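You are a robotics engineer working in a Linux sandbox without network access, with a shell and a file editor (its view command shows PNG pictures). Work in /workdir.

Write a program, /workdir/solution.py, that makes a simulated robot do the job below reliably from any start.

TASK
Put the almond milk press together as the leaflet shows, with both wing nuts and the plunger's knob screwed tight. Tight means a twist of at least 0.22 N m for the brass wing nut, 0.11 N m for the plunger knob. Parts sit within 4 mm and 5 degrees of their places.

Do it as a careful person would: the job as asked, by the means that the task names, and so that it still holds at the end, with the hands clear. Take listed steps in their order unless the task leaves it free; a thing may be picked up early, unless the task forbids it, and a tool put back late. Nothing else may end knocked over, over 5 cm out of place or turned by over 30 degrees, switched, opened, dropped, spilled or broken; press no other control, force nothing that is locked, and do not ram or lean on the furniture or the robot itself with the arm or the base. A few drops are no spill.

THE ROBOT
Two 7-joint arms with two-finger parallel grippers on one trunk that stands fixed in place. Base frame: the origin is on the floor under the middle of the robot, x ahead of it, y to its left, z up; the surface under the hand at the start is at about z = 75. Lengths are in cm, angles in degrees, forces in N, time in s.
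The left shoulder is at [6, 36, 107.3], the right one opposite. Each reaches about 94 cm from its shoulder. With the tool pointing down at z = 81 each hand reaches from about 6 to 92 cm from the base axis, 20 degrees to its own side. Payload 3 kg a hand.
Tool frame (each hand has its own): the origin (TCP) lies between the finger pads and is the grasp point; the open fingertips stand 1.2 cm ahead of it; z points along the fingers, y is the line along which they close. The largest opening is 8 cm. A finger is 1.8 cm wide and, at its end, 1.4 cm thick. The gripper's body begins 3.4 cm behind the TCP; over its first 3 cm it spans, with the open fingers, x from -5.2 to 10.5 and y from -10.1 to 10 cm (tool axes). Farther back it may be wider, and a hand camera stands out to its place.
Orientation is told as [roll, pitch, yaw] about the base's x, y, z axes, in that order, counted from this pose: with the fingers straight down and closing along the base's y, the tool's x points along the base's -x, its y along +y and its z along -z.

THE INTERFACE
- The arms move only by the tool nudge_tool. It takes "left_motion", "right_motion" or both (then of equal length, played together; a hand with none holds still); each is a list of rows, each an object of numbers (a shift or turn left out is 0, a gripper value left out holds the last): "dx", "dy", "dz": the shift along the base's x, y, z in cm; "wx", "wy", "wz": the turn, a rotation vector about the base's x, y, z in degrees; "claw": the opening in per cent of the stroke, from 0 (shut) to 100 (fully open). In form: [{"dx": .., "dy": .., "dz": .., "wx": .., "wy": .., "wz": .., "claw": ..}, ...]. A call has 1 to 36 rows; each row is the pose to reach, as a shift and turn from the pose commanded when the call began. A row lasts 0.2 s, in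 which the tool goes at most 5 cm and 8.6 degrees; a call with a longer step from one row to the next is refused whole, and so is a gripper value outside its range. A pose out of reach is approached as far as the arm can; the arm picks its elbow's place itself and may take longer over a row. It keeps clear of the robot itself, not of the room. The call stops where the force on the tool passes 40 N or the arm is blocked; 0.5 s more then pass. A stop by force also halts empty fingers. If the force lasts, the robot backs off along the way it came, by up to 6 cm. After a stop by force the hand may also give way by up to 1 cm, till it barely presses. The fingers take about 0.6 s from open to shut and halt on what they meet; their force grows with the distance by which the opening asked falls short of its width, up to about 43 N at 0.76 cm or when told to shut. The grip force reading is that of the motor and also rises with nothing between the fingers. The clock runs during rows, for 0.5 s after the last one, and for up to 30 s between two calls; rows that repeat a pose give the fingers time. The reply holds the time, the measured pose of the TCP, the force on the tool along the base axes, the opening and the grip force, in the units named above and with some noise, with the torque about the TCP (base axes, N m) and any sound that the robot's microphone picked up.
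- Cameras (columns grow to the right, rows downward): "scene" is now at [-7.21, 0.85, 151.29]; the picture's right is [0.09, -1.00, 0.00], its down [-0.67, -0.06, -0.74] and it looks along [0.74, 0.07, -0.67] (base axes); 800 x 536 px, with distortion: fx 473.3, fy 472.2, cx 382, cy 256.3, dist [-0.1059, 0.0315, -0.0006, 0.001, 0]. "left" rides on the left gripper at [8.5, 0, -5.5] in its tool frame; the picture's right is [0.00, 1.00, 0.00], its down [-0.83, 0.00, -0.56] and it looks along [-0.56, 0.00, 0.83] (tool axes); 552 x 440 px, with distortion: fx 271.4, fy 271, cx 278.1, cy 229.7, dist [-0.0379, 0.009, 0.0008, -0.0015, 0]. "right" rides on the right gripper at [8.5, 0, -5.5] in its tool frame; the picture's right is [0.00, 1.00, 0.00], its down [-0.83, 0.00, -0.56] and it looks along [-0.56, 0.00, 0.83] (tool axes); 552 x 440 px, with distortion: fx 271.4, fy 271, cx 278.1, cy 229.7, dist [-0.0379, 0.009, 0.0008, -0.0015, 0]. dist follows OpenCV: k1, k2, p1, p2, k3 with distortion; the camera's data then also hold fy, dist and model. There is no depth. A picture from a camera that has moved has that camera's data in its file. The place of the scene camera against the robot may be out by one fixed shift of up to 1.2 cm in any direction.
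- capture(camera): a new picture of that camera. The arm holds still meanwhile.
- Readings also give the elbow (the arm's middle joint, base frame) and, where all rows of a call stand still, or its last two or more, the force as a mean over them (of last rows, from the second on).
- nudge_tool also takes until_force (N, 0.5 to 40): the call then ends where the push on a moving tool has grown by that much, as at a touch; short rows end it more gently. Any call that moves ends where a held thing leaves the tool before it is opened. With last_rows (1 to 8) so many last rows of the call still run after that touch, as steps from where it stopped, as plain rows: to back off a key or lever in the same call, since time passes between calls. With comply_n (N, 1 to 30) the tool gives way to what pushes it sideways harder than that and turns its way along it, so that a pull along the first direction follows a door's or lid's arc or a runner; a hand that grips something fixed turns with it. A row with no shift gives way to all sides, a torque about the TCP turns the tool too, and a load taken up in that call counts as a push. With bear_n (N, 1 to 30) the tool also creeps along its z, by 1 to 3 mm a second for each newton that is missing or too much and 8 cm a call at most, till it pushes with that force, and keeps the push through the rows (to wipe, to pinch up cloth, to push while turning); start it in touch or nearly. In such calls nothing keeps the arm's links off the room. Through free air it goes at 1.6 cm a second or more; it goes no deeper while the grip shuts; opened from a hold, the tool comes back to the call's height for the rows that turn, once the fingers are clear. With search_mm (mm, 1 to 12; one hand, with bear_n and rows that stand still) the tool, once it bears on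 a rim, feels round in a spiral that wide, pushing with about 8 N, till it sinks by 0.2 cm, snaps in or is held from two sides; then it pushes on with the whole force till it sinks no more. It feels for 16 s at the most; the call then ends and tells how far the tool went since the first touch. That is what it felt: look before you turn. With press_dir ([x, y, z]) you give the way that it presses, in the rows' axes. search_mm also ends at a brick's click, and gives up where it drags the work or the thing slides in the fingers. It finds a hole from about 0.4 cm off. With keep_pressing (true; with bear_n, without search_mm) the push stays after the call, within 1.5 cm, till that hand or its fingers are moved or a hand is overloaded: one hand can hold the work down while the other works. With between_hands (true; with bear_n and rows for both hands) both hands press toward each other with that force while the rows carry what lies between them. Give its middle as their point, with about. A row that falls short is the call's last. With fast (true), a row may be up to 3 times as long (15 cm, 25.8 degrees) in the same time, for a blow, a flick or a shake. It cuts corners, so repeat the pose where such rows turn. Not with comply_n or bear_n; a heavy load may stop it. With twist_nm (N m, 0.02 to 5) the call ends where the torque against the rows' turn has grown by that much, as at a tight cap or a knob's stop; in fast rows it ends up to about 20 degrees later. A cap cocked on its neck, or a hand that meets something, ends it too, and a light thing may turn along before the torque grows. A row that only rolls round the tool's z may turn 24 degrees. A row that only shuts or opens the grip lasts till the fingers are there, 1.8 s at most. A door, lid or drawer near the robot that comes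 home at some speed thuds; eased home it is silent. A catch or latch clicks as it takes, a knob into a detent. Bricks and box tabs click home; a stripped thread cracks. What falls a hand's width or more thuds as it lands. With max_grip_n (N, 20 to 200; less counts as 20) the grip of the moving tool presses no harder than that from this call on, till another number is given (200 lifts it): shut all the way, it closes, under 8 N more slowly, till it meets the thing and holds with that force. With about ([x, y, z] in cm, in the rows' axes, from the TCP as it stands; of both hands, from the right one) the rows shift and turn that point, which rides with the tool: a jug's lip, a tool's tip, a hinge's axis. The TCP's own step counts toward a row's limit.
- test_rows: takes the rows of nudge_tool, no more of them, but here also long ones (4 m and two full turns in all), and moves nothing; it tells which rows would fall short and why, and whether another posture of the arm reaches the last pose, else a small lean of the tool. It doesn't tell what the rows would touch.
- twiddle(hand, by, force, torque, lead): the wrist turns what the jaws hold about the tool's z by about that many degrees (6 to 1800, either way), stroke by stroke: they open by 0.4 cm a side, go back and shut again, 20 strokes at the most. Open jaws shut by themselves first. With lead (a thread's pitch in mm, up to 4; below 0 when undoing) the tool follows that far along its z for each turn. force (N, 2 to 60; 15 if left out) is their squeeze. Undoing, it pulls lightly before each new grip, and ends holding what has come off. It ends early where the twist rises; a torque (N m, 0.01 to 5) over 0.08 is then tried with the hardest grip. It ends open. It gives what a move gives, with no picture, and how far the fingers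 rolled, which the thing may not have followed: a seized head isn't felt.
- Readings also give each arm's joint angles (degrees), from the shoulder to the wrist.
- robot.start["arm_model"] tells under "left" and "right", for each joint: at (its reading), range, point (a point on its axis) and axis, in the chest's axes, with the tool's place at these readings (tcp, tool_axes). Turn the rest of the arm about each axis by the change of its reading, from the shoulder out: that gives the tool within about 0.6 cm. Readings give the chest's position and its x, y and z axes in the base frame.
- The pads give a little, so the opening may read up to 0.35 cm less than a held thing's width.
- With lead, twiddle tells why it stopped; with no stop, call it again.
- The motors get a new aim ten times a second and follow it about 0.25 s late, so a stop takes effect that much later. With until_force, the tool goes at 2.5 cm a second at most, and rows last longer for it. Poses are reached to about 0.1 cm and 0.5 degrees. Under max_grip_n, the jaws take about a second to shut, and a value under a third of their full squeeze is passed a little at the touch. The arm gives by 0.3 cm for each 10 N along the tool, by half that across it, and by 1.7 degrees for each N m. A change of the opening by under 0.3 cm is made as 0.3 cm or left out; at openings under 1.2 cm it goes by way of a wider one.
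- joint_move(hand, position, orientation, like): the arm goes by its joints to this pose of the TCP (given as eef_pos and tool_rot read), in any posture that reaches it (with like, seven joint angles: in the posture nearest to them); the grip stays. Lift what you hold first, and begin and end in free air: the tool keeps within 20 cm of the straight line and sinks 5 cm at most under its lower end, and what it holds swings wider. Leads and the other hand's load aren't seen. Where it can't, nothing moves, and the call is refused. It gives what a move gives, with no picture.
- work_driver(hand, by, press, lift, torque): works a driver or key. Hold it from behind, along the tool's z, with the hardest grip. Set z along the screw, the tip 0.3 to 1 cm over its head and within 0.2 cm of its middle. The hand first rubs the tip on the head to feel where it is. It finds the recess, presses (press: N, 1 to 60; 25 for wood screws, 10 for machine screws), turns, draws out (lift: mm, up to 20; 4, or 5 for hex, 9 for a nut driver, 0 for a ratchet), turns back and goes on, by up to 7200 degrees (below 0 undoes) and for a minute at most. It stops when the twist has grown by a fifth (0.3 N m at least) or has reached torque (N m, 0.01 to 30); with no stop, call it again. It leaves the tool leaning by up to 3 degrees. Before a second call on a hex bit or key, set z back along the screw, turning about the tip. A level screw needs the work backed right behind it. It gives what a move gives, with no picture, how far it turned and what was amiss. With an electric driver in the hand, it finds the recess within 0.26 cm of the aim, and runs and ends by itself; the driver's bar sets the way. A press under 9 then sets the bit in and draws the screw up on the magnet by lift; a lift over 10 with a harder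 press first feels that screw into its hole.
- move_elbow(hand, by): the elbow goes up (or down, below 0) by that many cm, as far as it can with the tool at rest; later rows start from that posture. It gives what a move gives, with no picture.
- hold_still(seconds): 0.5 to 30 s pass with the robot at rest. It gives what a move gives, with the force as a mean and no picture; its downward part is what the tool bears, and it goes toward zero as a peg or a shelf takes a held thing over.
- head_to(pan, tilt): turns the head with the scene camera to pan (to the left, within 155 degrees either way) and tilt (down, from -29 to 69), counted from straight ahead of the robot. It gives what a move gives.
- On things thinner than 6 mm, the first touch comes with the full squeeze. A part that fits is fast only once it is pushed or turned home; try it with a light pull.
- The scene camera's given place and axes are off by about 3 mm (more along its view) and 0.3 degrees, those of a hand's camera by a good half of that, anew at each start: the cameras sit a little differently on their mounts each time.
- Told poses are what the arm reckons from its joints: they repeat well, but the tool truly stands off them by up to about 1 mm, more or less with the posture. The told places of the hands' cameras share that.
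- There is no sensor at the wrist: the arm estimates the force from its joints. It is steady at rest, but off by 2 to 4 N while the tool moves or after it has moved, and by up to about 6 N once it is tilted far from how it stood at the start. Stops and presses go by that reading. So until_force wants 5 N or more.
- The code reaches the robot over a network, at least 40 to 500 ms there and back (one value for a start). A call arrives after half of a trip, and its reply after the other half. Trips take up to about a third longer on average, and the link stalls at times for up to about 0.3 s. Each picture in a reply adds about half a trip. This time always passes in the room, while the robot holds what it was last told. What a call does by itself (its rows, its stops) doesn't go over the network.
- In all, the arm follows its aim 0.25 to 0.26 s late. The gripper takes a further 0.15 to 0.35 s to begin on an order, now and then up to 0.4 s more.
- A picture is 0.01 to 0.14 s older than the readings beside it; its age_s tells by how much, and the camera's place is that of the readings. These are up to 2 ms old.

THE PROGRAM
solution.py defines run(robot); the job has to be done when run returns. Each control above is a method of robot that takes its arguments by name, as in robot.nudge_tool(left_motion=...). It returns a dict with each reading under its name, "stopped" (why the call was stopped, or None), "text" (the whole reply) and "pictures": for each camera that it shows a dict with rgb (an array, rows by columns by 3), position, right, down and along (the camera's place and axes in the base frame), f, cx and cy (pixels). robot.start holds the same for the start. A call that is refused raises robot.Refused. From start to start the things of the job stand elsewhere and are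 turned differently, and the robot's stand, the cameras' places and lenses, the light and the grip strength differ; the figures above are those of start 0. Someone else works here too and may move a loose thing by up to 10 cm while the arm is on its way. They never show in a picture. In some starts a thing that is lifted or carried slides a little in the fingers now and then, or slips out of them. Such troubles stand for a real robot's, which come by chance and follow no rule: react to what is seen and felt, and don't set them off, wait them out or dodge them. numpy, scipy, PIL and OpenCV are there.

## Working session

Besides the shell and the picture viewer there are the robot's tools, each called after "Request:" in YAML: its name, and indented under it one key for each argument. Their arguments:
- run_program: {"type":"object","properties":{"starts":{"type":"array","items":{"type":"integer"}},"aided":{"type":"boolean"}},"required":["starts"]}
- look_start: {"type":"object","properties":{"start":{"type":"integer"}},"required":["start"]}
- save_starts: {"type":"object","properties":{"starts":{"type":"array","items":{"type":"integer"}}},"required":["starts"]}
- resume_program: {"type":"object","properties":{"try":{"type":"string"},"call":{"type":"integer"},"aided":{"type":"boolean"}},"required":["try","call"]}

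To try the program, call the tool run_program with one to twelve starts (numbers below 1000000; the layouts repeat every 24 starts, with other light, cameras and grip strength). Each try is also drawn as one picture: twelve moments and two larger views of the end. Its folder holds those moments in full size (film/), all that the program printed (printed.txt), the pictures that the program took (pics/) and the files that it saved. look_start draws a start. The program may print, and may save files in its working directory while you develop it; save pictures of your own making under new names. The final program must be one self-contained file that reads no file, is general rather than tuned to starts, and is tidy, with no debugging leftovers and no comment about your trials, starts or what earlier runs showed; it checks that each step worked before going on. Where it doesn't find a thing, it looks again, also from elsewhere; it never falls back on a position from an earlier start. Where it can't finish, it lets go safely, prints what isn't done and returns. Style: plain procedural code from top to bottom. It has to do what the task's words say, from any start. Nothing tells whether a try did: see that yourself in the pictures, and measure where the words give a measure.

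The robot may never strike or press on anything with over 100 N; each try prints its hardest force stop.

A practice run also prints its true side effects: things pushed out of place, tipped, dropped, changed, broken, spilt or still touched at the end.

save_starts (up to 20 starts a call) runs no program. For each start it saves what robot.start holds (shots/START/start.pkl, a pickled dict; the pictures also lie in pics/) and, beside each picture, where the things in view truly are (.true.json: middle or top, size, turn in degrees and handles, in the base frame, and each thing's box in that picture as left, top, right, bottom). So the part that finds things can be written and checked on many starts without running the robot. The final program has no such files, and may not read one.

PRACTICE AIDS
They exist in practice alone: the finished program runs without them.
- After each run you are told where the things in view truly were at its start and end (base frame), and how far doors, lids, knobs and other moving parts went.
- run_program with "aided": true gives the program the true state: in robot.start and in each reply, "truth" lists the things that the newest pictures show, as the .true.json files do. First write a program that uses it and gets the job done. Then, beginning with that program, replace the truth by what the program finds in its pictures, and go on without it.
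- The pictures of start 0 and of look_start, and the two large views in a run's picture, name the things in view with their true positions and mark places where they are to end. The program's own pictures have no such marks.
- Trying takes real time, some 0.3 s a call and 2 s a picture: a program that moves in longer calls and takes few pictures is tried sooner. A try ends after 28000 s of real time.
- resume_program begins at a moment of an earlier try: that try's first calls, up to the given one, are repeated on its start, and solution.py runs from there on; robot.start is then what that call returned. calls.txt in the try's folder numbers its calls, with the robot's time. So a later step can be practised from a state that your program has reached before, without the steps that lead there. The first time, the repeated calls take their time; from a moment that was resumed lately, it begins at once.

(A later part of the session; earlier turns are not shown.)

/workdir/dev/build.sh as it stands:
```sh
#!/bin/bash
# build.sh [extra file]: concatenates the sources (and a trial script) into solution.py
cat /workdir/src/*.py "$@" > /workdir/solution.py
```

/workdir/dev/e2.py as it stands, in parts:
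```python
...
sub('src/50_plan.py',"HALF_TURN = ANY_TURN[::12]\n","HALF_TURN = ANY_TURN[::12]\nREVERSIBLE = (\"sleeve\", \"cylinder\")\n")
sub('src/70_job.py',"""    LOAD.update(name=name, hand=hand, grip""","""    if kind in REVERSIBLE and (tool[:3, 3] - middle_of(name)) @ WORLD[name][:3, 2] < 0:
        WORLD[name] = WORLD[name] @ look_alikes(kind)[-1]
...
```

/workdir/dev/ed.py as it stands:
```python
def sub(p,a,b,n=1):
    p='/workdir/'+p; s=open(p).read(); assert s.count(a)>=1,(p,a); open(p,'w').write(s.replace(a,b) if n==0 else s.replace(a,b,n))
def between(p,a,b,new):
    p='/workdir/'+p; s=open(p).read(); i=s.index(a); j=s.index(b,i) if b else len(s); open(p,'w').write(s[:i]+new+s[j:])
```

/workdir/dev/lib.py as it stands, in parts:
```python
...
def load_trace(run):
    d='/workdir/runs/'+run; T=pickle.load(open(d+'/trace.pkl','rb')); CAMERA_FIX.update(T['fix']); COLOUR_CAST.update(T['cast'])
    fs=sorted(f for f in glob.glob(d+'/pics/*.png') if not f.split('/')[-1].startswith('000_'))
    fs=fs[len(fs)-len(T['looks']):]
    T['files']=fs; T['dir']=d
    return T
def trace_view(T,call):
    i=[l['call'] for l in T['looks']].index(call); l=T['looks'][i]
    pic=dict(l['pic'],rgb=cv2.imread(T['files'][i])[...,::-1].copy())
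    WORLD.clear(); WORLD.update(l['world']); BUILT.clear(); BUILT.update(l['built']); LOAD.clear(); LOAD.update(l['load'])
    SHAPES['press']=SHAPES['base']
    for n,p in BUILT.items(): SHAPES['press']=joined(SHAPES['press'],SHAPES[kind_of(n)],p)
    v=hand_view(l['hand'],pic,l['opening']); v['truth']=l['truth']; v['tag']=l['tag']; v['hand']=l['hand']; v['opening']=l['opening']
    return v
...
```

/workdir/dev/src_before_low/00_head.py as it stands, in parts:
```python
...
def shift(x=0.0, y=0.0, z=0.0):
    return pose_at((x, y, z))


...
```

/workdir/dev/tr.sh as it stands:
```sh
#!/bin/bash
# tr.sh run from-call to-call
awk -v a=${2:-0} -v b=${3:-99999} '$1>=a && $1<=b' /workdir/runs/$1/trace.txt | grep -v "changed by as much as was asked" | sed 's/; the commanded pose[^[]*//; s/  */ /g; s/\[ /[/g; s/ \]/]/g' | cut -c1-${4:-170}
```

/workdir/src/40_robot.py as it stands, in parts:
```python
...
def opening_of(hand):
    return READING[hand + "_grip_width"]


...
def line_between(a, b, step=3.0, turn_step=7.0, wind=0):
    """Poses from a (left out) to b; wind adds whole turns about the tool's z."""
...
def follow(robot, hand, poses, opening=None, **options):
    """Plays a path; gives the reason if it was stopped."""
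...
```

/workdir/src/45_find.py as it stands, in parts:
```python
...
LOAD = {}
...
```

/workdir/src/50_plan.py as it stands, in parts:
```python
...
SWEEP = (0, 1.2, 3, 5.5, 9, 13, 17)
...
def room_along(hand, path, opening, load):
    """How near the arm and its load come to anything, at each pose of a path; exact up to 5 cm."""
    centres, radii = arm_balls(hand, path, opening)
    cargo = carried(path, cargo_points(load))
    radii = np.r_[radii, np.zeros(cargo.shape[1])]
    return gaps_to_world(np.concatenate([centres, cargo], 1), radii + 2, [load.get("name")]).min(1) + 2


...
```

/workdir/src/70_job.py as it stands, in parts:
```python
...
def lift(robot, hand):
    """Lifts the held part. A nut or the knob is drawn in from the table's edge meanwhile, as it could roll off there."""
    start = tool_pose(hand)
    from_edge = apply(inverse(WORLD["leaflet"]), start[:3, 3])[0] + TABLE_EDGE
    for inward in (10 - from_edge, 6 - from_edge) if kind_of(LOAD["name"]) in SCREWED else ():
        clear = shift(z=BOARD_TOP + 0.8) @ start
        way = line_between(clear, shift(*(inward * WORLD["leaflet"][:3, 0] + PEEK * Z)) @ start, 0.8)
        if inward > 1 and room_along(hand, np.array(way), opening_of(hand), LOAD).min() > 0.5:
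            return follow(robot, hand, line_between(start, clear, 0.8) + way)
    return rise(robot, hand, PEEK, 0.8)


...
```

```bash
cd /workdir; cat src/80_screw.py src/90_run.py; cat dev/ed.py; cat > dev/t18.py <<'E'
from lib import *
T=load_trace('042_start108'); v=trace_view(T,235)
tool=v['tool']; print(tool[:3,3])
col=np.array([shift(z=h)@tool for h in SWEEP])
print(room_along('left',col,3.6,LOAD).round(2))
col=np.array([shift(-5.1,0,h)@tool for h in SWEEP])
print(room_along('left',col,3.6,LOAD).round(2))
E
cd dev; python3 t18.py
```

```text
# ---------------------------------------------------------------- screwing

PITCH = 0.125

# How far nuts and knob go down as they are screwed on.
SCREWED = dict(nut=0.75, knob=0.8)

FORK, FORK_HEIGHT, NUT_STROKE, STROKE_SINK, NUT_TORQUE = 2.1, 1.6, 205, 0.06, 0.44
KNOB_HEIGHT, KNOB_STROKE, KNOB_TORQUE = 2.9, 250, 0.12


def roll_rows(angle, row_angle, sink=0.0):
    count = int(np.ceil(abs(angle) / row_angle))
    return [{"wz": angle * part, "dz": -sink * part} for part in map(float, np.arange(1, count + 1) / count)]


def roll(robot, hand, angle, row_angle, sink=0.0, **options):
    """Turns the downward tool, clockwise if angle is below 0; tells whether it was stopped."""
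    return bool(command(robot, "nudge_tool", **{hand + "_motion": roll_rows(angle, row_angle, sink)}, **options)["stopped"])


def twist_of(hand):
    return READING[hand + "_moment"][2]


def turn_left(hand, end):
    """How far the tool has yet to turn clockwise to the heading of a pose."""
    return (heading_of(tool_pose(hand)[:3, 0]) - heading_of(end[:3, 0]) + 60) % 360 - 60


def thread_left(name):
    """How far a nut or the knob stands above its height when screwed down."""
    return WORLD[name][2, 3] - (TABLE + SEAT_HEIGHT[kind_of(name)] - SCREWED[kind_of(name)])


def measure_on_press(robot, hand, name, seat):
    """Measures a nut or the knob on its thread, if need be from a second side; tells whether it is there."""
    kind = kind_of(name)
    starts = [shift(z=-depth) @ seat @ turn(Z, heading) for depth in np.linspace(0, SCREWED[kind], 3)
              for heading in range(0, 180 if kind == "nut" else 1, 20)]
    slack = (0.04, 0.04, 0.3, 3, 3, 20) if kind == "nut" else (0.1, 0.1, 0.3, 3, 3, 20)
    for angle in (0, 70):
        if angle:
            roll(robot, hand, angle, 22)
        view = look(robot, hand)
        notice_changes(view, [name])
        locate_press(view)
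        pose, score = best_of([fit_among(name, WORLD["press"] @ start, [view], slack, (10, 6, 4, 2.5, 1.5)) for start in starts])
        if angle:
            roll(robot, hand, -angle, 22)
        if score > SEEN + 0.1 * (not angle):
            WORLD[name] = pose
            return True
    return False


def wings_resist(hand):
    """Whether the wings press the fork apart, as they do once the nut is down."""
    return READING[hand + "_gripper_force"] > 5


def pull_nut_tight(robot, hand, idle, twists):
    """Turns on in small steps, as single torque readings are rough; tells whether the nut holds against it.

    The readings are added to idle or to twists. If the wings resist for long without the torque being reached,
    the base is turning on the table.
    """
    slack = 0
    while slack < 8:
        slack = 0 if wings_resist(hand) else slack + 1
        (idle if slack else twists).append(twist_of(hand))
        if len(twists) > 10 or (len(twists) > 2 and np.mean(sorted(twists)[-3:]) - np.mean(idle[-8:]) > NUT_TORQUE):
            return True
        roll(robot, hand, -2, 1)
    return False


def nut_stroke(robot, hand, end, loose, idle, twists):
    """Turns the fork to the heading of a pose, step by step unless the nut is loose; tells whether it came tight."""
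    for _ in range(20):
        angle = turn_left(hand, end) if loose else min(turn_left(hand, end), 14)
        if angle < 5:
            break
        stopped = roll(robot, hand, -angle, 23 if loose else 7, STROKE_SINK * angle / NUT_STROKE, twist_nm=0.45)
        loose = False
        if not stopped and not wings_resist(hand):
            idle.append(twist_of(hand))
        elif pull_nut_tight(robot, hand, idle, twists):
            return True
    return False


def turn_nut(robot, hand, name, middle):
    """Turns a nut with the nearly shut fingers as a fork round its wings, till it is tight; tells whether it is."""
    end = turned_about(middle, turn(Z, -NUT_STROKE / 2), middle[:3, 3])
    wings = (heading_of(WORLD[name][:3, 0]) - heading_of(middle[:3, 0]) + 90) % 180 - 90
    roll(robot, hand, wings, 22)
    above = turned_about(middle, turn(Z, wings), middle[:3, 3])
    if not move_exactly(robot, hand, above) or feel_down(robot, hand, PEEK, 0.5) > 0.3:
        return False
    set_jaws(robot, hand, FORK, max_grip_n=FULL_GRIP)
    idle, twists = [twist_of(hand)], []
    loose_strokes = (min(thread_left(name), SCREWED["nut"]) - 0.2) / STROKE_SINK
    for stroke in range(20):
        tight = nut_stroke(robot, hand, end, stroke < loose_strokes - 0.5, idle, twists)
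        if tight:
            break
        rows = roll_rows(NUT_STROKE - turn_left(hand, end), 23)
        command(robot, "nudge_tool", **{hand + "_motion": [{"claw": 62}, *rows, dict(rows[-1], claw=100 * FORK / FULL_OPENING)]})
    roll(robot, hand, 25, 8)
    return tight


def turn_knob(robot, hand, name, middle):
    """Turns the knob while pressing on it, so that the plunger holds against it; tells whether it is tight."""
    roll(robot, hand, KNOB_STROKE / 2, 22)
    start = turned_about(middle, turn(Z, KNOB_STROKE / 2), middle[:3, 3])
    if not move_exactly(robot, hand, start) or feel_down(robot, hand, PEEK, 0.5) > 0.3:
        return False
    lowest, idle, held = start[2, 3] - PEEK - SCREWED["knob"], [], 0
    height = max(lowest, WORLD[name][2, 3] + KNOB_HEIGHT)
    for _ in range(20):
        if set_jaws(robot, hand, 0, max_grip_n=FULL_GRIP) < 3.4:
            return False
        idle.append(twist_of(hand))
        push = float(np.clip(0.7 * READING[hand + "_gripper_force"], 16, 20))
        height = max(lowest, height - PITCH * KNOB_STROKE / 360)
        if height > lowest + 0.05:
            roll(robot, hand, -KNOB_STROKE, 12, bear_n=16)
        else:
            twists, steps = [], [(KNOB_STROKE - 28 - 130 * held, 12)] + [(4, 4)] * 7
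            for number, (angle, row_angle) in enumerate(steps, 1):
                roll(robot, hand, -angle, row_angle, bear_n=push, keep_pressing=number < len(steps))
                twists.append(twist_of(hand))
            held = held + 1 if np.mean(twists) - np.mean(idle) > KNOB_TORQUE else 0
            if held == 2:
                return True
        set_jaws(robot, hand, 5.4)
        idle.append(twist_of(hand))
        # After pressing, the arm still aims lower than it stands, so it is lifted as it turns back.
        rows = roll_rows((heading_of(start[:3, 0]) - heading_of(tool_pose(hand)[:3, 0]) + 60) % 360 - 60, 23)
        command(robot, "nudge_tool", **{hand + "_motion": [dict(row, dz=1.5) for row in [{}, *rows]]})
        move(robot, hand, at_height(start, height))
    return False


def screw_on(robot, name, seat):
    """Screws a nut or the knob down from where it was put on; tells whether it is down and tight."""
    kind = kind_of(name)
    over = seat[:3, 3] + (PEEK + (FORK_HEIGHT if kind == "nut" else KNOB_HEIGHT)) * Z
    for _ in range(3):
        hand = turning_hand(apply(WORLD["press"], over))[0]
        if not travel(robot, hand, stroke_middle(hand, apply(WORLD["press"], over)), OPENING[kind]):
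            continue
        if not measure_on_press(robot, hand, name, seat):
            return False
        middle = stroke_middle(hand, apply(WORLD["press"], over))
        if not is_near(tool_pose(hand), middle, 1, 20) or not move_exactly(robot, hand, middle):
            continue
        tight = (turn_nut if kind == "nut" else turn_knob)(robot, hand, name, middle)
        set_jaws(robot, hand, OPENING[kind])
        move_exactly(robot, hand, at_height(tool_pose(hand), middle[2, 3]))
        if not measure_on_press(robot, hand, name, seat):
            return False
        if tight and thread_left(name) < 0.3:
            return True
    raise Stuck(f"the {name} could not be screwed tight")


# ---------------------------------------------------------------- the job

def wake_up(robot):
    """Measures the hands' cameras; gives the views of the start."""
    for table in (WORLD, BUILT, LOAD, MISSES):
        table.clear()
    SHAPES["press"] = SHAPES["base"]
    READING.update(robot.start)
    views = []
    for hand in HANDS:
        picture = robot.start["pictures"][hand]
        calibrate_hand_camera(hand, picture)
        views.append(hand_view(hand, picture, opening_of(hand)))
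        READING_BIAS[hand] = [offset_between(read_pose(hand), views[-1]["tool"])]
    return views


def clear_hands(robot):
    """Sets down what is still held, and takes both hands away from the table."""
    if still_held():
        put_down(robot)
    for hand in HANDS if "leaflet" in WORLD else ():
        if not is_near(tool_pose(hand), PARKED[hand], 5, 20):
            travel(robot, hand, PARKED[hand])


def run(robot):
    try:
        find_everything(robot, wake_up(robot))
        make_room(robot)
        for name in PARTS:
            if name in PARTS[:PARTS.index("crossbar") + 1]:
                clear_ahead(robot)
            build_in(robot, name)
        print("The press is put together.")
    except (Stuck, robot.Refused) as reason:
        print(f"Stopped: {reason}. Not done: {', '.join(name for name in PARTS if name not in BUILT)}.")
    with contextlib.suppress(robot.Refused):
        clear_hands(robot)
def sub(p,a,b,n=1):
    p='/workdir/'+p; s=open(p).read(); assert s.count(a)>=1,(p,a); open(p,'w').write(s.replace(a,b) if n==0 else s.replace(a,b,n))
def between(p,a,b,new):
    p='/workdir/'+p; s=open(p).read(); i=s.index(a); j=s.index(b,i) if b else len(s); open(p,'w').write(s[:i]+new+s[j:])
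[57.608  4.099 80.4  ]
[ 0.93  0.93  0.06 -0.39  1.45  4.56  8.44]
[ 3.89  5.09  4.78  4.65  5.34  7.71 10.25]
```

```bash
cd /workdir/dev; cat > e1.py <<'E'
from ed import *
sub('src/70_job.py','''        if inward > 1 and room_along(hand, np.array(way), opening_of(hand), LOAD).min() > 0.5:
''','''        onward = [shift(z=height) @ way[-1] for height in SWEEP[3:]]
        if inward > 1 and room_along(hand, np.array(way), opening_of(hand), LOAD).min() > 0.5 < room_along(hand, np.array(onward), opening_of(hand), LOAD).min():
''')
between('src/70_job.py','        onward = [shift(z=height) @ way[-1]','            return follow(robot, hand, line_between(start, clear','''        room = room_along(hand, np.array(way + [shift(z=height) @ way[-1] for height in SWEEP]), opening_of(hand), LOAD)
        if inward > 1 and room.min() > 0.5 and room[-4:].min() > 2:
''')
E
python3 e1.py; sed -n '/^def lift/,/^def take/p' ../src/70_job.py
cd ..; for r in runs/04[0-2]* runs/03[4-8]*; do [ -f $r/trace.txt ] && grep -H -E "passed 40|40 N|blocked|force on the tool (pass|rose|exceed|was)" $r/trace.txt | cut -c1-260; done | head -30
```

```text
def lift(robot, hand):
    """Lifts the held part. A nut or the knob is drawn in from the table's edge meanwhile, as it could roll off there."""
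    start = tool_pose(hand)
    from_edge = apply(inverse(WORLD["leaflet"]), start[:3, 3])[0] + TABLE_EDGE
    for inward in (10 - from_edge, 6 - from_edge) if kind_of(LOAD["name"]) in SCREWED else ():
        clear = shift(z=BOARD_TOP + 0.8) @ start
        way = line_between(clear, shift(*(inward * WORLD["leaflet"][:3, 0] + PEEK * Z)) @ start, 0.8)
        room = room_along(hand, np.array(way + [shift(z=height) @ way[-1] for height in SWEEP]), opening_of(hand), LOAD)
        if inward > 1 and room.min() > 0.5 and room[-4:].min() > 2:
            return follow(robot, hand, line_between(start, clear, 0.8) + way)
    return rise(robot, hand, PEEK, 0.8)


def take(robot, name, seat, aside):
runs/042_start101/trace.txt: 388  704.2     ! right {'max_grip_n': 20} stopped in row 2 (right hand): the force on the tool passed its limit at 40 N (the readings are from after the stop); the commanded pose is now the me [] F [0.0, -1.0, 2.1] z 77.31
runs/042_start112/trace.txt: 437  783.8     ! right {'until_force': 6} stopped in row 13 (right hand): the force on the tool passed its limit at 40 N (the readings are from after the stop); the commanded pose is now the m [] F [-1.0, -2.9, -0.7] z 77.46
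runs/042_start115/trace.txt: 377  669.1     ! right {'max_grip_n': 20} stopped in row 2 (right hand): the force on the tool passed its limit at 40 N (the readings are from after the stop); the commanded pose is now the me [] F [-1.0, -0.7, 0.7] z 77.22
runs/034_start32/trace.txt: 272  568.3     ! left {'until_force': 6} stopped in row 11 (left hand): the force on the tool passed its limit at 40 N (the readings are from after the stop); the commanded pose is now the me [] F [2.2, -0.3, 0.4] z 77.43
runs/035_start41/trace.txt: 343  625.4     ! left {'until_force': 6} stopped in row 11 (left hand): the force on the tool passed its limit at 40 N (the readings are from after the stop); the commanded pose is now the me [] F [-1.8, 0.7, 0.3] z 77.52
runs/035_start48/trace.txt: 386  670.4      ! left {'until_force': 6} stopped in row 12 (left hand): the force on the tool passed its limit at 40 N (the readings are from after the stop); the commanded pose is now the me [] F [-1.0, 0.2, -1.8] z 78.45
```

```bash
cd /workdir; dev/tr.sh 042_start101 378 396 175 | grep -v " find"; echo; dev/tr.sh 042_start112 428 446 175| grep -v " find"; echo; dev/tr.sh 042_start115 366 386 175| grep -v " find"; grep -n "BOARD_TOP\|board" src/10_shapes.py
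```

```text
 383 693.5 locate True s0.35 nut 2@[48.6 13.6 76.1] t65 e[0.12 -0. -0.06] T64
 383 693.5 best_pick nut 2 cost 2.5 right [48.7 13. 77.3] slant 5 span 56 swing 7 bend 31 roll -60 goals 1
 388 704.2 ! right {'max_grip_n': 20} stopped in row 2 (right hand): the force on the tool passed its limit at 40 N (the readings are from after the stop)[] F [0.0, -1.0, 2.1]
 389 707.2 lift None [54.4 12.9 81.3]
 390 707.2 measure_load False s0.16 w2.34 nut 2@[54.4 13.5 80.2] t65 e[0.59 0.15 0.27] T90 grip [-0.49 -0.1 1.18 0.87 0. -0.5]
 390 707.2 best_goal none
 393 723.8 feel_down of 6.25 short 3.25 F[0.4, -1.2, 0.6] stop
 395 726.6 put_down -> None

 429 770.0 set_aside -> None
 429 770.0 best_pick nut 2 cost 2.9 right [73.7 -38.6 78.] slant 18 span 63 swing 18 bend 57 roll -136 goals 1
 431 773.0 notice_changes ['nut 2']
 431 773.0 best_pick nut 2 cost 2.3 right [73.6 -38.5 77.3] slant 18 span 63 swing 18 bend 56 roll -136 goals 1
 433 776.0 locate True s0.73 nut 2@[73.3 -37.8 76.8] t90 e[0.06 0.2 -0.04] T90
 433 776.0 best_pick nut 2 cost 2.3 right [73.6 -38.5 77.3] slant 18 span 63 swing 18 bend 56 roll -136 goals 1
 437 783.8 ! right {'until_force': 6} stopped in row 13 (right hand): the force on the tool passed its limit at 40 N (the readings are from after the stop)[] F [-1.0, -2.9, -0
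 437 783.8 feel_down of 3.40 short 0.01 F[-1.0, -2.9, -0.7] stop
 439 787.1 lift None [73.6 -38.4 81.4]
 440 787.1 measure_load True s0.80 w3.57 nut 2@[73.3 -37.8 80.8] t90 e[0.08 0.07 -0.02] T90 grip [-0.47 0.01 0.83 0.95 -0.01 -0.3]
 440 787.1 best_goal final True right [75.7 -22.5 94.1] slant 72 span 64 swing 72 bend 85 roll 52
 443 795.4 measure_load True s0.75 w3.57 nut 2@[75.8 -21.9 99.5] t0 e[0.08 0.09 0.01] T1 grip [-0.42 0.02 0.8 0.95 -0. -0.3]
 443 795.4 locate_press True s0.63 press@[75.3 -14.1 84.1] t0 e[0. 0.05 0.06] T0 yaw 92.9
 446 799.5 measure_load True s0.75 w3.57 nut 2@[75.7 -21.9 94.6] t0 e[0.09 0.15 0.05] T0 grip [-0.4 0.01 0.78 0.95 -0.01 -0.3]
 446 799.5 locate_press True s0.62 press@[75.3 -14.1 84.1] t0 e[0.03 0.05 0.06] T0 yaw 93.0

 370 628.8 notice_changes ['press']
 370 628.8 locate_press True s0.49 press@[66.7 -9.9 84.1] t0 e[-0.05 -0.03 0.06] T0 yaw 76.5
 370 628.8 measure_on_press True s0.50 nut 1@[64.9 -17.5 92.6] t1 e[-0.1 -0. 0.03] T0 z 91.59
 370 628.8 screw_on -> True
 370 628.8 ===== nut 2
 370 628.8 best_pick nut 2 cost inf - goals 1
 370 628.8 best_pick nut 2 cost 12.7 right [53.5 4.5 77.1] slant 0 span 54 swing -0 bend 31 roll -82 goals 47
 374 657.9 locate True s0.53 nut 2@[53.1 4.2 75.8] t90 e[-0.06 0.12 -0.03] T90
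 374 657.9 best_pick nut 2 cost inf - goals 1
 374 657.9 best_pick nut 2 cost 12.4 right [53.4 4.4 77.1] slant 0 span 54 swing -0 bend 31 roll -84 goals 47
 377 669.1 ! right {'max_grip_n': 20} stopped in row 2 (right hand): the force on the tool passed its limit at 40 N (the readings are from after the stop)[] F [-1.0, -0.7, 0.7
 378 670.8 lift None [53.5 4.4 81.2]
 379 670.8 measure_load True s0.72 w3.04 nut 2@[53.2 4.3 79.8] t90 e[-0.09 0.15 -0.09] T90 grip [-0.04 0.28 1.43 0.71 -0.7 0.01]
 379 670.8 best_goal final False right [55.4 12. 79.6] slant 18 span 60 swing -28 bend 39 roll -127
 382 680.6 feel_down of 3.40 short 0.37 F[-0.3, -0.1, 1.8] stop
 384 683.4 set_aside -> None
 384 683.4 best_pick nut 2 cost 3.0 left [56.1 12.2 77.3] slant 18 span 49 swing -34 bend 33 roll -127 goals 1
 385 688.8 ! joints nudge_tool right [-88.7 34. 124.9 132.9 -38.6 69.2 -46.1] [13.09, -49.6, 136.11]
143:BOARD_TOP = 1.0
176:    board=shape([slab(rectangle(28, 29), 0.85, 1.0)],
178:    board_with_margin=shape([slab(rectangle(28.9, 29.9), 0.85, 1.0)]),
```

```bash
cd /workdir; dev/build.sh; cp solution.py dev/solution_043.py; python3 -m pyflakes solution.py 2>/dev/null; python3 -c "
import ast,re
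s=open('solution.py').read(); ast.parse(s)
print(len(s.split('\n')), max(map(len,s.split('\n'))), [w for w in ('open(','pickle','truth','trace') if w in s])"
```

```text
2033 132 []
```

Request:
run_program:
  starts: [130,131,132,133,134,135,136,137,138,139,140,141]

```text
start 130: the program ran to its end; ended at 528 s after 294 calls; force stops 0; side effects: press basket on the floor; picture: runs/043_start130/film.png
truly, at the start (base frame, cm): press base middle [75.6, 4.3, 84.0], turned -91.0 degrees; milk bowl middle [80.6, 27.7, 78.2], turned -90.0 degrees; white sieve stand middle [67.4, 22.9, 77.0], turned -26.0 degrees; sieve disc middle [60.2, 1.6, 75.8], turned -47.0 degrees; perforated cylinder middle [58.0, -14.4, 79.3], turned 39.0 degrees; plunger middle [83.5, -37.8, 84.4], turned -170.0 degrees; walnut crossbar middle [69.0, 52.4, 76.3], turned 16.0 degrees; black spacer sleeve middle [76.8, 38.0, 82.4], turned -90.0 degrees; black spacer sleeve middle [74.7, -25.4, 82.4], turned -84.0 degrees; plunger knob middle [64.7, -30.6, 77.8], turned -131.0 degrees; brass wing nut middle [58.3, 36.5, 75.8], turned -4.0 degrees; brass wing nut middle [72.3, -14.3, 76.8], turned -116.0 degrees; drying board middle [73.8, 34.5, 76.5], turned -90.0 degrees; drying board middle [75.1, -24.8, 76.5], turned -84.0 degrees
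truly, at the end (base frame, cm): press base middle [75.6, 4.3, 84.0], turned -91.0 degrees; milk bowl middle [75.7, 4.4, 79.4], turned -145.0 degrees; white sieve stand middle [75.6, 4.3, 78.6], turned 44.0 degrees; sieve disc middle [75.6, 4.2, 79.6], turned -124.0 degrees; plunger middle [83.5, -37.8, 84.4], turned -170.0 degrees; walnut crossbar middle [69.0, 52.4, 76.3], turned 16.0 degrees; black spacer sleeve middle [76.8, 38.0, 82.4], turned -90.0 degrees; black spacer sleeve middle [74.7, -25.4, 82.4], turned -84.0 degrees; plunger knob middle [64.7, -30.6, 77.8], turned -131.0 degrees; brass wing nut middle [58.3, 36.5, 75.8], turned -4.0 degrees; brass wing nut middle [72.3, -14.3, 76.8], turned -116.0 degrees
Stopped: found no way to take the cylinder. Not done: cylinder, plunger, sleeve 1, sleeve 2, crossbar, nut 1, nut 2, knob.

start 131: the program ran to its end; ended at 1104 s after 612 calls; force stops 0; side effects: none; picture: runs/043_start131/film.png
truly, at the start (base frame, cm): press base middle [69.3, -15.6, 84.0], turned -85.0 degrees; milk bowl middle [75.6, 7.7, 78.2], turned -90.0 degrees; white sieve stand middle [59.1, 4.6, 77.0], turned 179.0 degrees; sieve disc middle [78.6, -61.3, 76.4], turned 102.0 degrees; perforated cylinder middle [66.5, -37.8, 79.7], turned 119.0 degrees; plunger middle [86.9, -47.5, 83.9], turned 86.0 degrees; walnut crossbar middle [68.8, 25.5, 76.8], turned 0.0 degrees; black spacer sleeve middle [71.8, 18.0, 82.4], turned -90.0 degrees; black spacer sleeve middle [68.1, -45.9, 82.4], turned -87.0 degrees; plunger knob middle [55.6, -27.5, 76.8], turned 161.0 degrees; brass wing nut middle [63.9, 32.4, 75.8], turned 82.0 degrees; brass wing nut middle [59.3, -54.0, 76.8], turned 164.0 degrees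; drying board middle [68.8, 14.5, 76.5], turned -90.0 degrees; lid middle [98.5, 12.5, 84.9], turned -75.0 degrees; carob jar middle [98.5, 12.5, 80.1], turned -75.0 degrees
truly, at the end (base frame, cm): press base middle [69.2, -15.6, 84.0], turned -85.0 degrees; milk bowl middle [69.2, -15.6, 79.4], turned -138.0 degrees; white sieve stand middle [69.2, -15.6, 78.6], turned -133.0 degrees; perforated cylinder middle [69.2, -15.6, 82.7], turned 112.0 degrees; plunger middle [69.2, -15.6, 87.4], turned 13.0 degrees; walnut crossbar middle [69.1, -15.6, 90.8], turned 95.0 degrees; black spacer sleeve middle [68.4, -7.9, 83.6], turned 31.0 degrees; black spacer sleeve middle [69.9, -23.4, 83.6], turned 16.0 degrees; plunger knob middle [69.2, -15.6, 96.4], turned -93.0 degrees; brass wing nut middle [68.5, -7.8, 92.6], turned 15.0 degrees; brass wing nut middle [69.9, -23.4, 92.6], turned 164.0 degrees; drying board middle [68.5, -45.4, 76.5], turned -87.0 degrees
The press is put together.

start 132: the program ran to its end; ended at 1185 s after 658 calls; force stops 1, the hardest at 40 N; side effects: none; picture: runs/043_start132/film.png
truly, at the start (base frame, cm): press base middle [70.4, -5.0, 84.0], turned -92.0 degrees; milk bowl middle [80.5, 28.8, 78.2], turned 95.0 degrees; white sieve stand middle [56.0, 14.6, 77.0], turned -85.0 degrees; sieve disc middle [56.3, -20.6, 76.8], turned -118.0 degrees; perforated cylinder middle [78.3, -30.0, 79.7], turned 72.0 degrees; plunger middle [75.5, -52.9, 83.8], turned 87.0 degrees; walnut crossbar middle [66.6, 44.0, 75.8], turned -18.0 degrees; black spacer sleeve middle [71.8, 28.0, 82.4], turned -90.0 degrees; black spacer sleeve middle [68.0, -34.7, 82.4], turned -95.0 degrees; plunger knob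 middle [66.2, -53.5, 76.8], turned -21.0 degrees; brass wing nut middle [51.9, 4.3, 75.8], turned 94.0 degrees; brass wing nut middle [52.8, -39.9, 76.0], turned 80.0 degrees; drying board middle [68.8, 24.5, 76.5], turned -90.0 degrees; drying board middle [68.5, -34.3, 76.5], turned -95.0 degrees
truly, at the end (base frame, cm): press base middle [70.5, -5.0, 84.0], turned -93.0 degrees; milk bowl middle [70.5, -4.9, 79.4], turned -4.0 degrees; white sieve stand middle [70.6, -4.9, 78.6], turned -51.0 degrees; perforated cylinder middle [70.7, -5.0, 82.7], turned 177.0 degrees; plunger middle [70.7, -5.0, 87.4], turned -23.0 degrees; walnut crossbar middle [70.6, -5.0, 90.8], turned -93.0 degrees; black spacer sleeve middle [71.0, 2.8, 83.6], turned 95.0 degrees; black spacer sleeve middle [70.1, -12.8, 83.6], turned -57.0 degrees; plunger knob middle [70.7, -5.0, 96.4], turned -145.0 degrees; brass wing nut middle [70.9, 2.8, 92.6], turned -50.0 degrees; brass wing nut middle [70.1, -12.8, 92.6], turned 167.0 degrees
The press is put together.

start 133: the program ran to its end; ended at 1045 s after 619 calls; force stops 0; side effects: none; picture: runs/043_start133/film.png
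truly, at the start (base frame, cm): press base middle [70.5, -5.5, 84.0], turned -92.0 degrees; milk bowl middle [80.9, 17.3, 78.2], turned -172.0 degrees; white sieve stand middle [57.6, 13.8, 77.0], turned -72.0 degrees; sieve disc middle [66.0, -23.0, 76.8], turned -61.0 degrees; perforated cylinder middle [83.6, -37.9, 79.7], turned -143.0 degrees; plunger middle [72.7, -46.0, 84.4], turned 86.0 degrees; walnut crossbar middle [74.6, 42.2, 75.8], turned 0.0 degrees; black spacer sleeve middle [71.8, 28.0, 82.4], turned -90.0 degrees; black spacer sleeve middle [69.2, -35.0, 82.4], turned -89.0 degrees; plunger knob middle [81.6, -25.4, 77.8], turned -7.0 degrees; brass wing nut middle [53.3, 32.4, 75.9], turned 158.0 degrees; brass wing nut middle [58.3, -49.3, 75.9], turned -159.0 degrees; drying board middle [69.7, -34.5, 76.5], turned -89.0 degrees; drying board middle [68.8, 24.5, 76.5], turned -90.0 degrees; lid middle [98.5, 22.5, 84.9], turned -75.0 degrees
truly, at the end (base frame, cm): press base middle [70.6, -5.5, 84.0], turned -93.0 degrees; milk bowl middle [70.6, -5.6, 79.4], turned 153.0 degrees; white sieve stand middle [70.7, -5.5, 78.6], turned -51.0 degrees; perforated cylinder middle [70.7, -5.5, 82.7], turned -36.0 degrees; plunger middle [70.8, -5.5, 87.4], turned -57.0 degrees; walnut crossbar middle [70.7, -5.5, 90.8], turned -93.0 degrees; black spacer sleeve middle [71.1, 2.3, 83.6], turned 108.0 degrees; black spacer sleeve middle [70.2, -13.3, 83.6], turned -100.0 degrees; plunger knob middle [70.8, -5.5, 96.4], turned 135.0 degrees; brass wing nut middle [71.0, 2.3, 92.6], turned -44.0 degrees; brass wing nut middle [70.1, -13.3, 92.6], turned 169.0 degrees
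The press is put together.

start 134: the program ran to its end; ended at 2058 s after 1039 calls; force stops 0; side effects: none; picture: runs/043_start134/film.png
truly, at the start (base frame, cm): press base middle [65.5, -5.6, 84.0], turned -99.0 degrees; milk bowl middle [76.0, 15.1, 78.2], turned -4.0 degrees; white sieve stand middle [60.2, 12.7, 77.0], turned -14.0 degrees; sieve disc middle [50.5, -25.7, 76.8], turned 174.0 degrees; perforated cylinder middle [67.0, -23.2, 79.7], turned 81.0 degrees; plunger middle [82.2, -38.7, 83.9], turned -57.0 degrees; walnut crossbar middle [69.6, 43.1, 76.3], turned -19.0 degrees; black spacer sleeve middle [66.8, 28.0, 82.4], turned -90.0 degrees; black spacer sleeve middle [63.5, -36.5, 82.4], turned -81.0 degrees; plunger knob middle [53.3, -44.7, 77.8], turned 124.0 degrees; brass wing nut middle [48.5, -1.6, 75.8], turned 73.0 degrees; brass wing nut middle [68.4, -50.8, 75.8], turned -8.0 degrees; drying board middle [63.9, -35.9, 76.5], turned -81.0 degrees; drying board middle [63.8, 24.5, 76.5], turned -90.0 degrees; lid middle [93.5, 22.5, 84.9], turned -75.0 degrees; carob jar middle [93.5, 22.5, 80.1], turned -75.0 degrees
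truly, at the end (base frame, cm): press base middle [65.5, -5.6, 84.0], turned -99.0 degrees; milk bowl middle [65.6, -5.6, 79.4], turned -33.0 degrees; white sieve stand middle [65.5, -5.5, 78.6], turned -57.0 degrees; perforated cylinder middle [65.6, -5.5, 82.7], turned 81.0 degrees; plunger middle [65.6, -5.5, 87.4], turned -81.0 degrees; walnut crossbar middle [65.5, -5.6, 90.8], turned -99.0 degrees; black spacer sleeve middle [66.7, 2.1, 83.6], turned -117.0 degrees; black spacer sleeve middle [64.3, -13.3, 83.6], turned -64.0 degrees; plunger knob middle [65.6, -5.5, 96.4], turned -40.0 degrees; brass wing nut middle [66.7, 2.1, 92.6], turned -51.0 degrees; brass wing nut middle [64.3, -13.3, 92.6], turned -93.0 degrees; drying board middle [63.9, -35.9, 76.5], turned -81.0 degrees
The press is put together.

start 135: the program ran to its end; ended at 1052 s after 586 calls; force stops 0; side effects: none; picture: runs/043_start135/film.png
truly, at the start (base frame, cm): press base middle [70.0, 0.0, 84.0], turned -90.0 degrees; milk bowl middle [76.5, 18.0, 78.2], turned -96.0 degrees; white sieve stand middle [62.5, 18.2, 77.0], turned 82.0 degrees; sieve disc middle [56.5, -14.2, 76.6], turned -78.0 degrees; perforated cylinder middle [56.5, -48.4, 78.7], turned 18.0 degrees; plunger middle [74.7, -40.1, 84.4], turned 92.0 degrees; walnut crossbar middle [75.2, 47.4, 76.3], turned -166.0 degrees; black spacer sleeve middle [71.0, 32.7, 82.4], turned -92.0 degrees; black spacer sleeve middle [68.3, -30.0, 82.4], turned -90.0 degrees; plunger knob middle [75.1, -22.6, 77.8], turned 97.0 degrees; brass wing nut middle [51.7, 35.8, 75.8], turned -114.0 degrees; brass wing nut middle [61.5, -34.8, 76.8], turned 32.0 degrees; drying board middle [67.8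, 29.3, 76.5], turned -92.0 degrees; drying board middle [68.8, -29.5, 76.5], turned -90.0 degrees
truly, at the end (base frame, cm): press base middle [69.3, -0.3, 84.0], turned -95.0 degrees; milk bowl middle [69.3, -0.3, 79.4], turned -44.0 degrees; white sieve stand middle [69.3, -0.2, 78.6], turned 112.0 degrees; perforated cylinder middle [69.4, -0.2, 82.7], turned -6.0 degrees; plunger middle [69.5, -0.3, 87.4], turned -96.0 degrees; walnut crossbar middle [69.3, -0.2, 90.8], turned 85.0 degrees; black spacer sleeve middle [69.9, 7.5, 83.6], turned -159.0 degrees; black spacer sleeve middle [68.7, -8.0, 83.6], turned -130.0 degrees; plunger knob middle [69.5, -0.3, 96.4], turned 110.0 degrees; brass wing nut middle [70.0, 7.5, 92.6], turned -50.0 degrees; brass wing nut middle [68.7, -8.0, 92.6], turned -175.0 degrees
The press is put together.

start 136: the program ran to its end; ended at 1237 s after 670 calls; force stops 0; side effects: none; picture: runs/043_start136/film.png
truly, at the start (base frame, cm): press base middle [75.3, -14.2, 84.0], turned -87.0 degrees; milk bowl middle [86.8, 5.8, 78.2], turned 82.0 degrees; white sieve stand middle [59.7, 3.7, 77.0], turned 20.0 degrees; sieve disc middle [64.0, -34.4, 76.8], turned -8.0 degrees; perforated cylinder middle [87.7, -32.3, 79.4], turned -90.0 degrees; plunger middle [71.2, -54.7, 84.4], turned -100.0 degrees; walnut crossbar middle [65.7, 30.8, 75.8], turned -1.0 degrees; black spacer sleeve middle [76.8, 18.0, 82.4], turned -90.0 degrees; black spacer sleeve middle [73.5, -46.2, 82.4], turned -84.0 degrees; plunger knob middle [57.2, -45.3, 76.8], turned -163.0 degrees; brass wing nut middle [60.0, -4.6, 75.8], turned -6.0 degrees; brass wing nut middle [82.5, -56.8, 76.8], turned 106.0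 degrees; drying board middle [73.8, 14.5, 76.5], turned -90.0 degrees; drying board middle [73.9, -45.7, 76.5], turned -84.0 degrees
truly, at the end (base frame, cm): press base middle [72.6, -14.1, 84.0], turned -105.0 degrees; milk bowl middle [72.7, -14.0, 79.4], turned 71.0 degrees; white sieve stand middle [72.7, -14.0, 78.6], turned 119.0 degrees; perforated cylinder middle [72.7, -14.1, 82.7], turned -35.0 degrees; plunger middle [72.7, -14.1, 87.4], turned 31.0 degrees; walnut crossbar middle [72.6, -14.1, 90.8], turned -105.0 degrees; black spacer sleeve middle [74.6, -6.5, 83.6], turned -27.0 degrees; black spacer sleeve middle [70.7, -21.6, 83.6], turned -76.0 degrees; plunger knob middle [72.7, -14.1, 96.4], turned 151.0 degrees; brass wing nut middle [74.5, -6.5, 92.6], turned -21.0 degrees; brass wing nut middle [70.6, -21.6, 92.6], turned 160.0 degrees
The press is put together.

start 137: the program ran to its end; ended at 1186 s after 675 calls; force stops 0; side effects: none; picture: runs/043_start137/film.png
truly, at the start (base frame, cm): press base middle [65.6, -4.4, 84.0], turned -98.0 degrees; milk bowl middle [69.8, 17.6, 78.2], turned -92.0 degrees; white sieve stand middle [49.4, 6.2, 76.0], turned -38.0 degrees; sieve disc middle [58.7, -43.6, 76.8], turned -174.0 degrees; perforated cylinder middle [77.3, -25.4, 79.7], turned -43.0 degrees; plunger middle [73.0, -53.7, 83.8], turned 124.0 degrees; walnut crossbar middle [63.6, 35.6, 76.8], turned -2.0 degrees; black spacer sleeve middle [66.3, 28.0, 82.4], turned -92.0 degrees; black spacer sleeve middle [64.8, -36.2, 82.4], turned -89.0 degrees; plunger knob middle [48.7, -15.2, 76.8], turned 4.0 degrees; brass wing nut middle [72.1, 27.6, 76.8], turned 42.0 degrees; brass wing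 nut middle [66.9, -31.6, 76.8], turned 111.0 degrees; drying board middle [65.3, -35.7, 76.5], turned -89.0 degrees; drying board middle [63.2, 24.6, 76.5], turned -92.0 degrees; lid middle [93.5, 22.5, 84.9], turned -75.0 degrees; carob jar middle [93.5, 22.5, 80.1], turned -75.0 degrees
truly, at the end (base frame, cm): press base middle [65.6, -4.3, 84.0], turned -99.0 degrees; milk bowl middle [65.7, -4.3, 79.4], turned -127.0 degrees; white sieve stand middle [65.6, -4.2, 78.6], turned -132.0 degrees; perforated cylinder middle [65.7, -4.2, 82.7], turned 68.0 degrees; plunger middle [65.8, -4.2, 87.4], turned 139.0 degrees; walnut crossbar middle [65.6, -4.2, 90.8], turned -98.0 degrees; black spacer sleeve middle [66.8, 3.5, 83.6], turned -55.0 degrees; black spacer sleeve middle [64.5, -12.0, 83.6], turned -25.0 degrees; plunger knob middle [65.8, -4.2, 96.4], turned 58.0 degrees; brass wing nut middle [66.8, 3.4, 92.6], turned -48.0 degrees; brass wing nut middle [64.5, -12.0, 92.6], turned 148.0 degrees; drying board middle [65.3, -35.7, 76.5], turned -89.0 degrees
The press is put together.

start 138: the program ran to its end; ended at 1329 s after 648 calls; force stops 0; side effects: none; picture: runs/043_start138/film.png
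truly, at the start (base frame, cm): press base middle [78.7, 1.6, 84.0], turned -90.0 degrees; milk bowl middle [85.6, 22.7, 78.2], turned -90.0 degrees; white sieve stand middle [67.7, 18.1, 77.0], turned 1.0 degrees; sieve disc middle [76.0, -15.9, 76.8], turned -89.0 degrees; perforated cylinder middle [88.4, -19.0, 79.7], turned 78.0 degrees; plunger middle [88.0, -42.4, 84.4], turned 179.0 degrees; walnut crossbar middle [78.8, 40.5, 76.8], turned 0.0 degrees; black spacer sleeve middle [81.8, 33.0, 82.4], turned -90.0 degrees; black spacer sleeve middle [79.3, -30.5, 82.4], turned -94.0 degrees; plunger knob middle [61.6, -27.3, 77.0], turned 75.0 degrees; brass wing nut middle [77.4, 46.2, 75.8], turned -94.0 degrees; brass wing nut middle [64.1, -8.6, 75.8], turned 49.0 degrees; drying board middle [78.8, 29.5, 76.5], turned -90.0 degrees; drying board middle [79.8, -30.0, 76.5], turned -94.0 degrees
truly, at the end (base frame, cm): press base middle [74.5, 1.7, 84.0], turned -89.0 degrees; milk bowl middle [74.6, 1.6, 79.4], turned -93.0 degrees; white sieve stand middle [74.6, 1.7, 78.6], turned -48.0 degrees; sieve disc middle [74.7, 1.8, 79.6], turned 9.0 degrees; perforated cylinder middle [74.6, 1.6, 82.7], turned 128.0 degrees; plunger middle [74.6, 1.6, 87.4], turned -20.0 degrees; walnut crossbar middle [74.5, 1.6, 90.8], turned -89.0 degrees; black spacer sleeve middle [74.4, 9.5, 83.6], turned 159.0 degrees; black spacer sleeve middle [74.6, -6.1, 83.6], turned -123.0 degrees; plunger knob middle [74.6, 1.6, 96.4], turned 140.0 degrees; brass wing nut middle [74.4, 9.5, 92.6], turned -39.0 degrees; brass wing nut middle [74.7, -6.1, 92.6], turned 161.0 degrees
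The press is put together.

start 139: the program ran to its end; ended at 1085 s after 619 calls; force stops 0; side effects: none; picture: runs/043_start139/film.png
truly, at the start (base frame, cm): press base middle [65.0, -10.0, 84.0], turned -90.0 degrees; milk bowl middle [76.3, 15.3, 78.2], turned -167.0 degrees; white sieve stand middle [61.6, 6.4, 77.0], turned 88.0 degrees; sieve disc middle [49.8, -6.5, 75.8], turned -20.0 degrees; perforated cylinder middle [51.1, -22.2, 79.2], turned -93.0 degrees; plunger middle [72.4, -43.5, 84.4], turned -179.0 degrees; walnut crossbar middle [58.8, 38.8, 75.8], turned -14.0 degrees; black spacer sleeve middle [66.8, 23.0, 82.4], turned -90.0 degrees; black spacer sleeve middle [63.8, -40.4, 82.4], turned -89.0 degrees; plunger knob middle [80.1, -41.6, 76.8], turned -166.0 degrees; brass wing nut middle [53.2, 4.1, 75.8], turned 79.0 degrees; brass wing nut middle [67.5, -36.7, 76.8], turned -170.0 degrees; drying board middle [63.8, 19.5, 76.5], turned -90.0 degrees; drying board middle [64.3, -39.9, 76.5], turned -89.0 degrees; lid middle [93.5, 17.5, 84.9], turned -75.0 degrees; carob jar middle [93.5, 17.5, 80.1], turned -75.0 degrees
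truly, at the end (base frame, cm): press base middle [65.0, -10.0, 84.0], turned -91.0 degrees; milk bowl middle [65.0, -10.0, 79.4], turned 125.0 degrees; white sieve stand middle [65.1, -10.0, 78.6], turned 130.0 degrees; perforated cylinder middle [65.1, -10.0, 82.7], turned -140.0 degrees; plunger middle [65.2, -10.0, 87.4], turned 136.0 degrees; walnut crossbar middle [65.1, -10.1, 90.8], turned -91.0 degrees; black spacer sleeve middle [65.2, -2.3, 83.6], turned -48.0 degrees; black spacer sleeve middle [64.9, -17.8, 83.6], turned -16.0 degrees; plunger knob middle [65.2, -10.0, 96.4], turned 15.0 degrees; brass wing nut middle [65.1, -2.2, 92.6], turned -52.0 degrees; brass wing nut middle [64.9, -17.8, 92.6], turned 171.0 degrees; drying board middle [64.3, -39.9, 76.5], turned -89.0 degrees
The press is put together.

start 140: the program ran to its end; ended at 1054 s after 603 calls; force stops 0; side effects: none; picture: runs/043_start140/film.png
truly, at the start (base frame, cm): press base middle [70.0, -5.0, 84.0], turned -90.0 degrees; milk bowl middle [81.1, 24.2, 78.2], turned 93.0 degrees; white sieve stand middle [55.5, 0.0, 76.0], turned -39.0 degrees; sieve disc middle [68.5, -54.5, 75.8], turned 23.0 degrees; perforated cylinder middle [82.3, -32.2, 79.7], turned -178.0 degrees; plunger middle [57.1, -36.5, 84.4], turned 149.0 degrees; walnut crossbar middle [71.7, 44.6, 75.8], turned -14.0 degrees; black spacer sleeve middle [71.8, 28.0, 82.4], turned -90.0 degrees; black spacer sleeve middle [70.0, -35.7, 82.4], turned -90.0 degrees; plunger knob middle [63.2, -24.0, 77.8], turned 3.0 degrees; brass wing nut middle [67.5, 7.7, 75.8], turned -146.0 degrees; brass wing nut middle [81.8, -17.8, 75.8], turned -39.0 degrees; drying board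 middle [70.5, -35.2, 76.5], turned -90.0 degrees; drying board middle [68.8, 24.5, 76.5], turned -90.0 degrees
truly, at the end (base frame, cm): press base middle [70.0, -5.0, 84.0], turned -91.0 degrees; milk bowl middle [70.0, -5.1, 79.4], turned 39.0 degrees; white sieve stand middle [70.1, -5.1, 78.6], turned 116.0 degrees; perforated cylinder middle [70.1, -5.0, 82.7], turned -171.0 degrees; plunger middle [70.1, -5.0, 87.4], turned -62.0 degrees; walnut crossbar middle [70.0, -5.0, 90.8], turned -91.0 degrees; black spacer sleeve middle [70.1, 2.7, 83.6], turned 130.0 degrees; black spacer sleeve middle [69.8, -12.8, 83.6], turned -134.0 degrees; plunger knob middle [70.1, -5.0, 96.4], turned 178.0 degrees; brass wing nut middle [70.1, 2.8, 92.6], turned -35.0 degrees; brass wing nut middle [69.9, -12.8, 92.6], turned 175.0 degrees
The press is put together.

start 141: the program ran to its end; ended at 1127 s after 659 calls; force stops 0; side effects: none; picture: runs/043_start141/film.png
truly, at the start (base frame, cm): press base middle [75.0, -10.0, 84.0], turned -90.0 degrees; milk bowl middle [81.0, 8.5, 78.2], turned -173.0 degrees; white sieve stand middle [60.6, 7.3, 77.0], turned 116.0 degrees; sieve disc middle [84.5, -30.5, 76.8], turned 126.0 degrees; perforated cylinder middle [88.5, -17.0, 78.7], turned -170.0 degrees; plunger middle [80.4, -50.1, 84.4], turned 46.0 degrees; walnut crossbar middle [73.8, 30.5, 76.8], turned 0.0 degrees; black spacer sleeve middle [76.8, 23.0, 82.4], turned -90.0 degrees; black spacer sleeve middle [73.3, -40.0, 82.4], turned -90.0 degrees; plunger knob middle [74.9, -58.4, 76.8], turned -178.0 degrees; brass wing nut middle [69.9, 37.0, 75.8], turned -98.0 degrees; brass wing nut middle [70.0, -28.8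, 76.8], turned -69.0 degrees; drying board middle [73.8, -39.5, 76.5], turned -90.0 degrees
truly, at the end (base frame, cm): press base middle [75.0, -9.8, 84.0], turned -92.0 degrees; milk bowl middle [75.0, -9.8, 79.4], turned 169.0 degrees; white sieve stand middle [75.1, -9.7, 78.6], turned -53.0 degrees; perforated cylinder middle [75.1, -9.7, 82.7], turned -157.0 degrees; plunger middle [75.0, -9.7, 87.4], turned -127.0 degrees; walnut crossbar middle [75.0, -9.8, 90.8], turned -91.0 degrees; black spacer sleeve middle [75.2, -1.9, 83.6], turned -22.0 degrees; black spacer sleeve middle [74.8, -17.5, 83.6], turned -136.0 degrees; plunger knob middle [75.0, -9.7, 96.4], turned -146.0 degrees; brass wing nut middle [75.2, -2.0, 92.6], turned 23.0 degrees; brass wing nut middle [74.8, -17.5, 92.6], turned 149.0 degrees
The press is put together.
```

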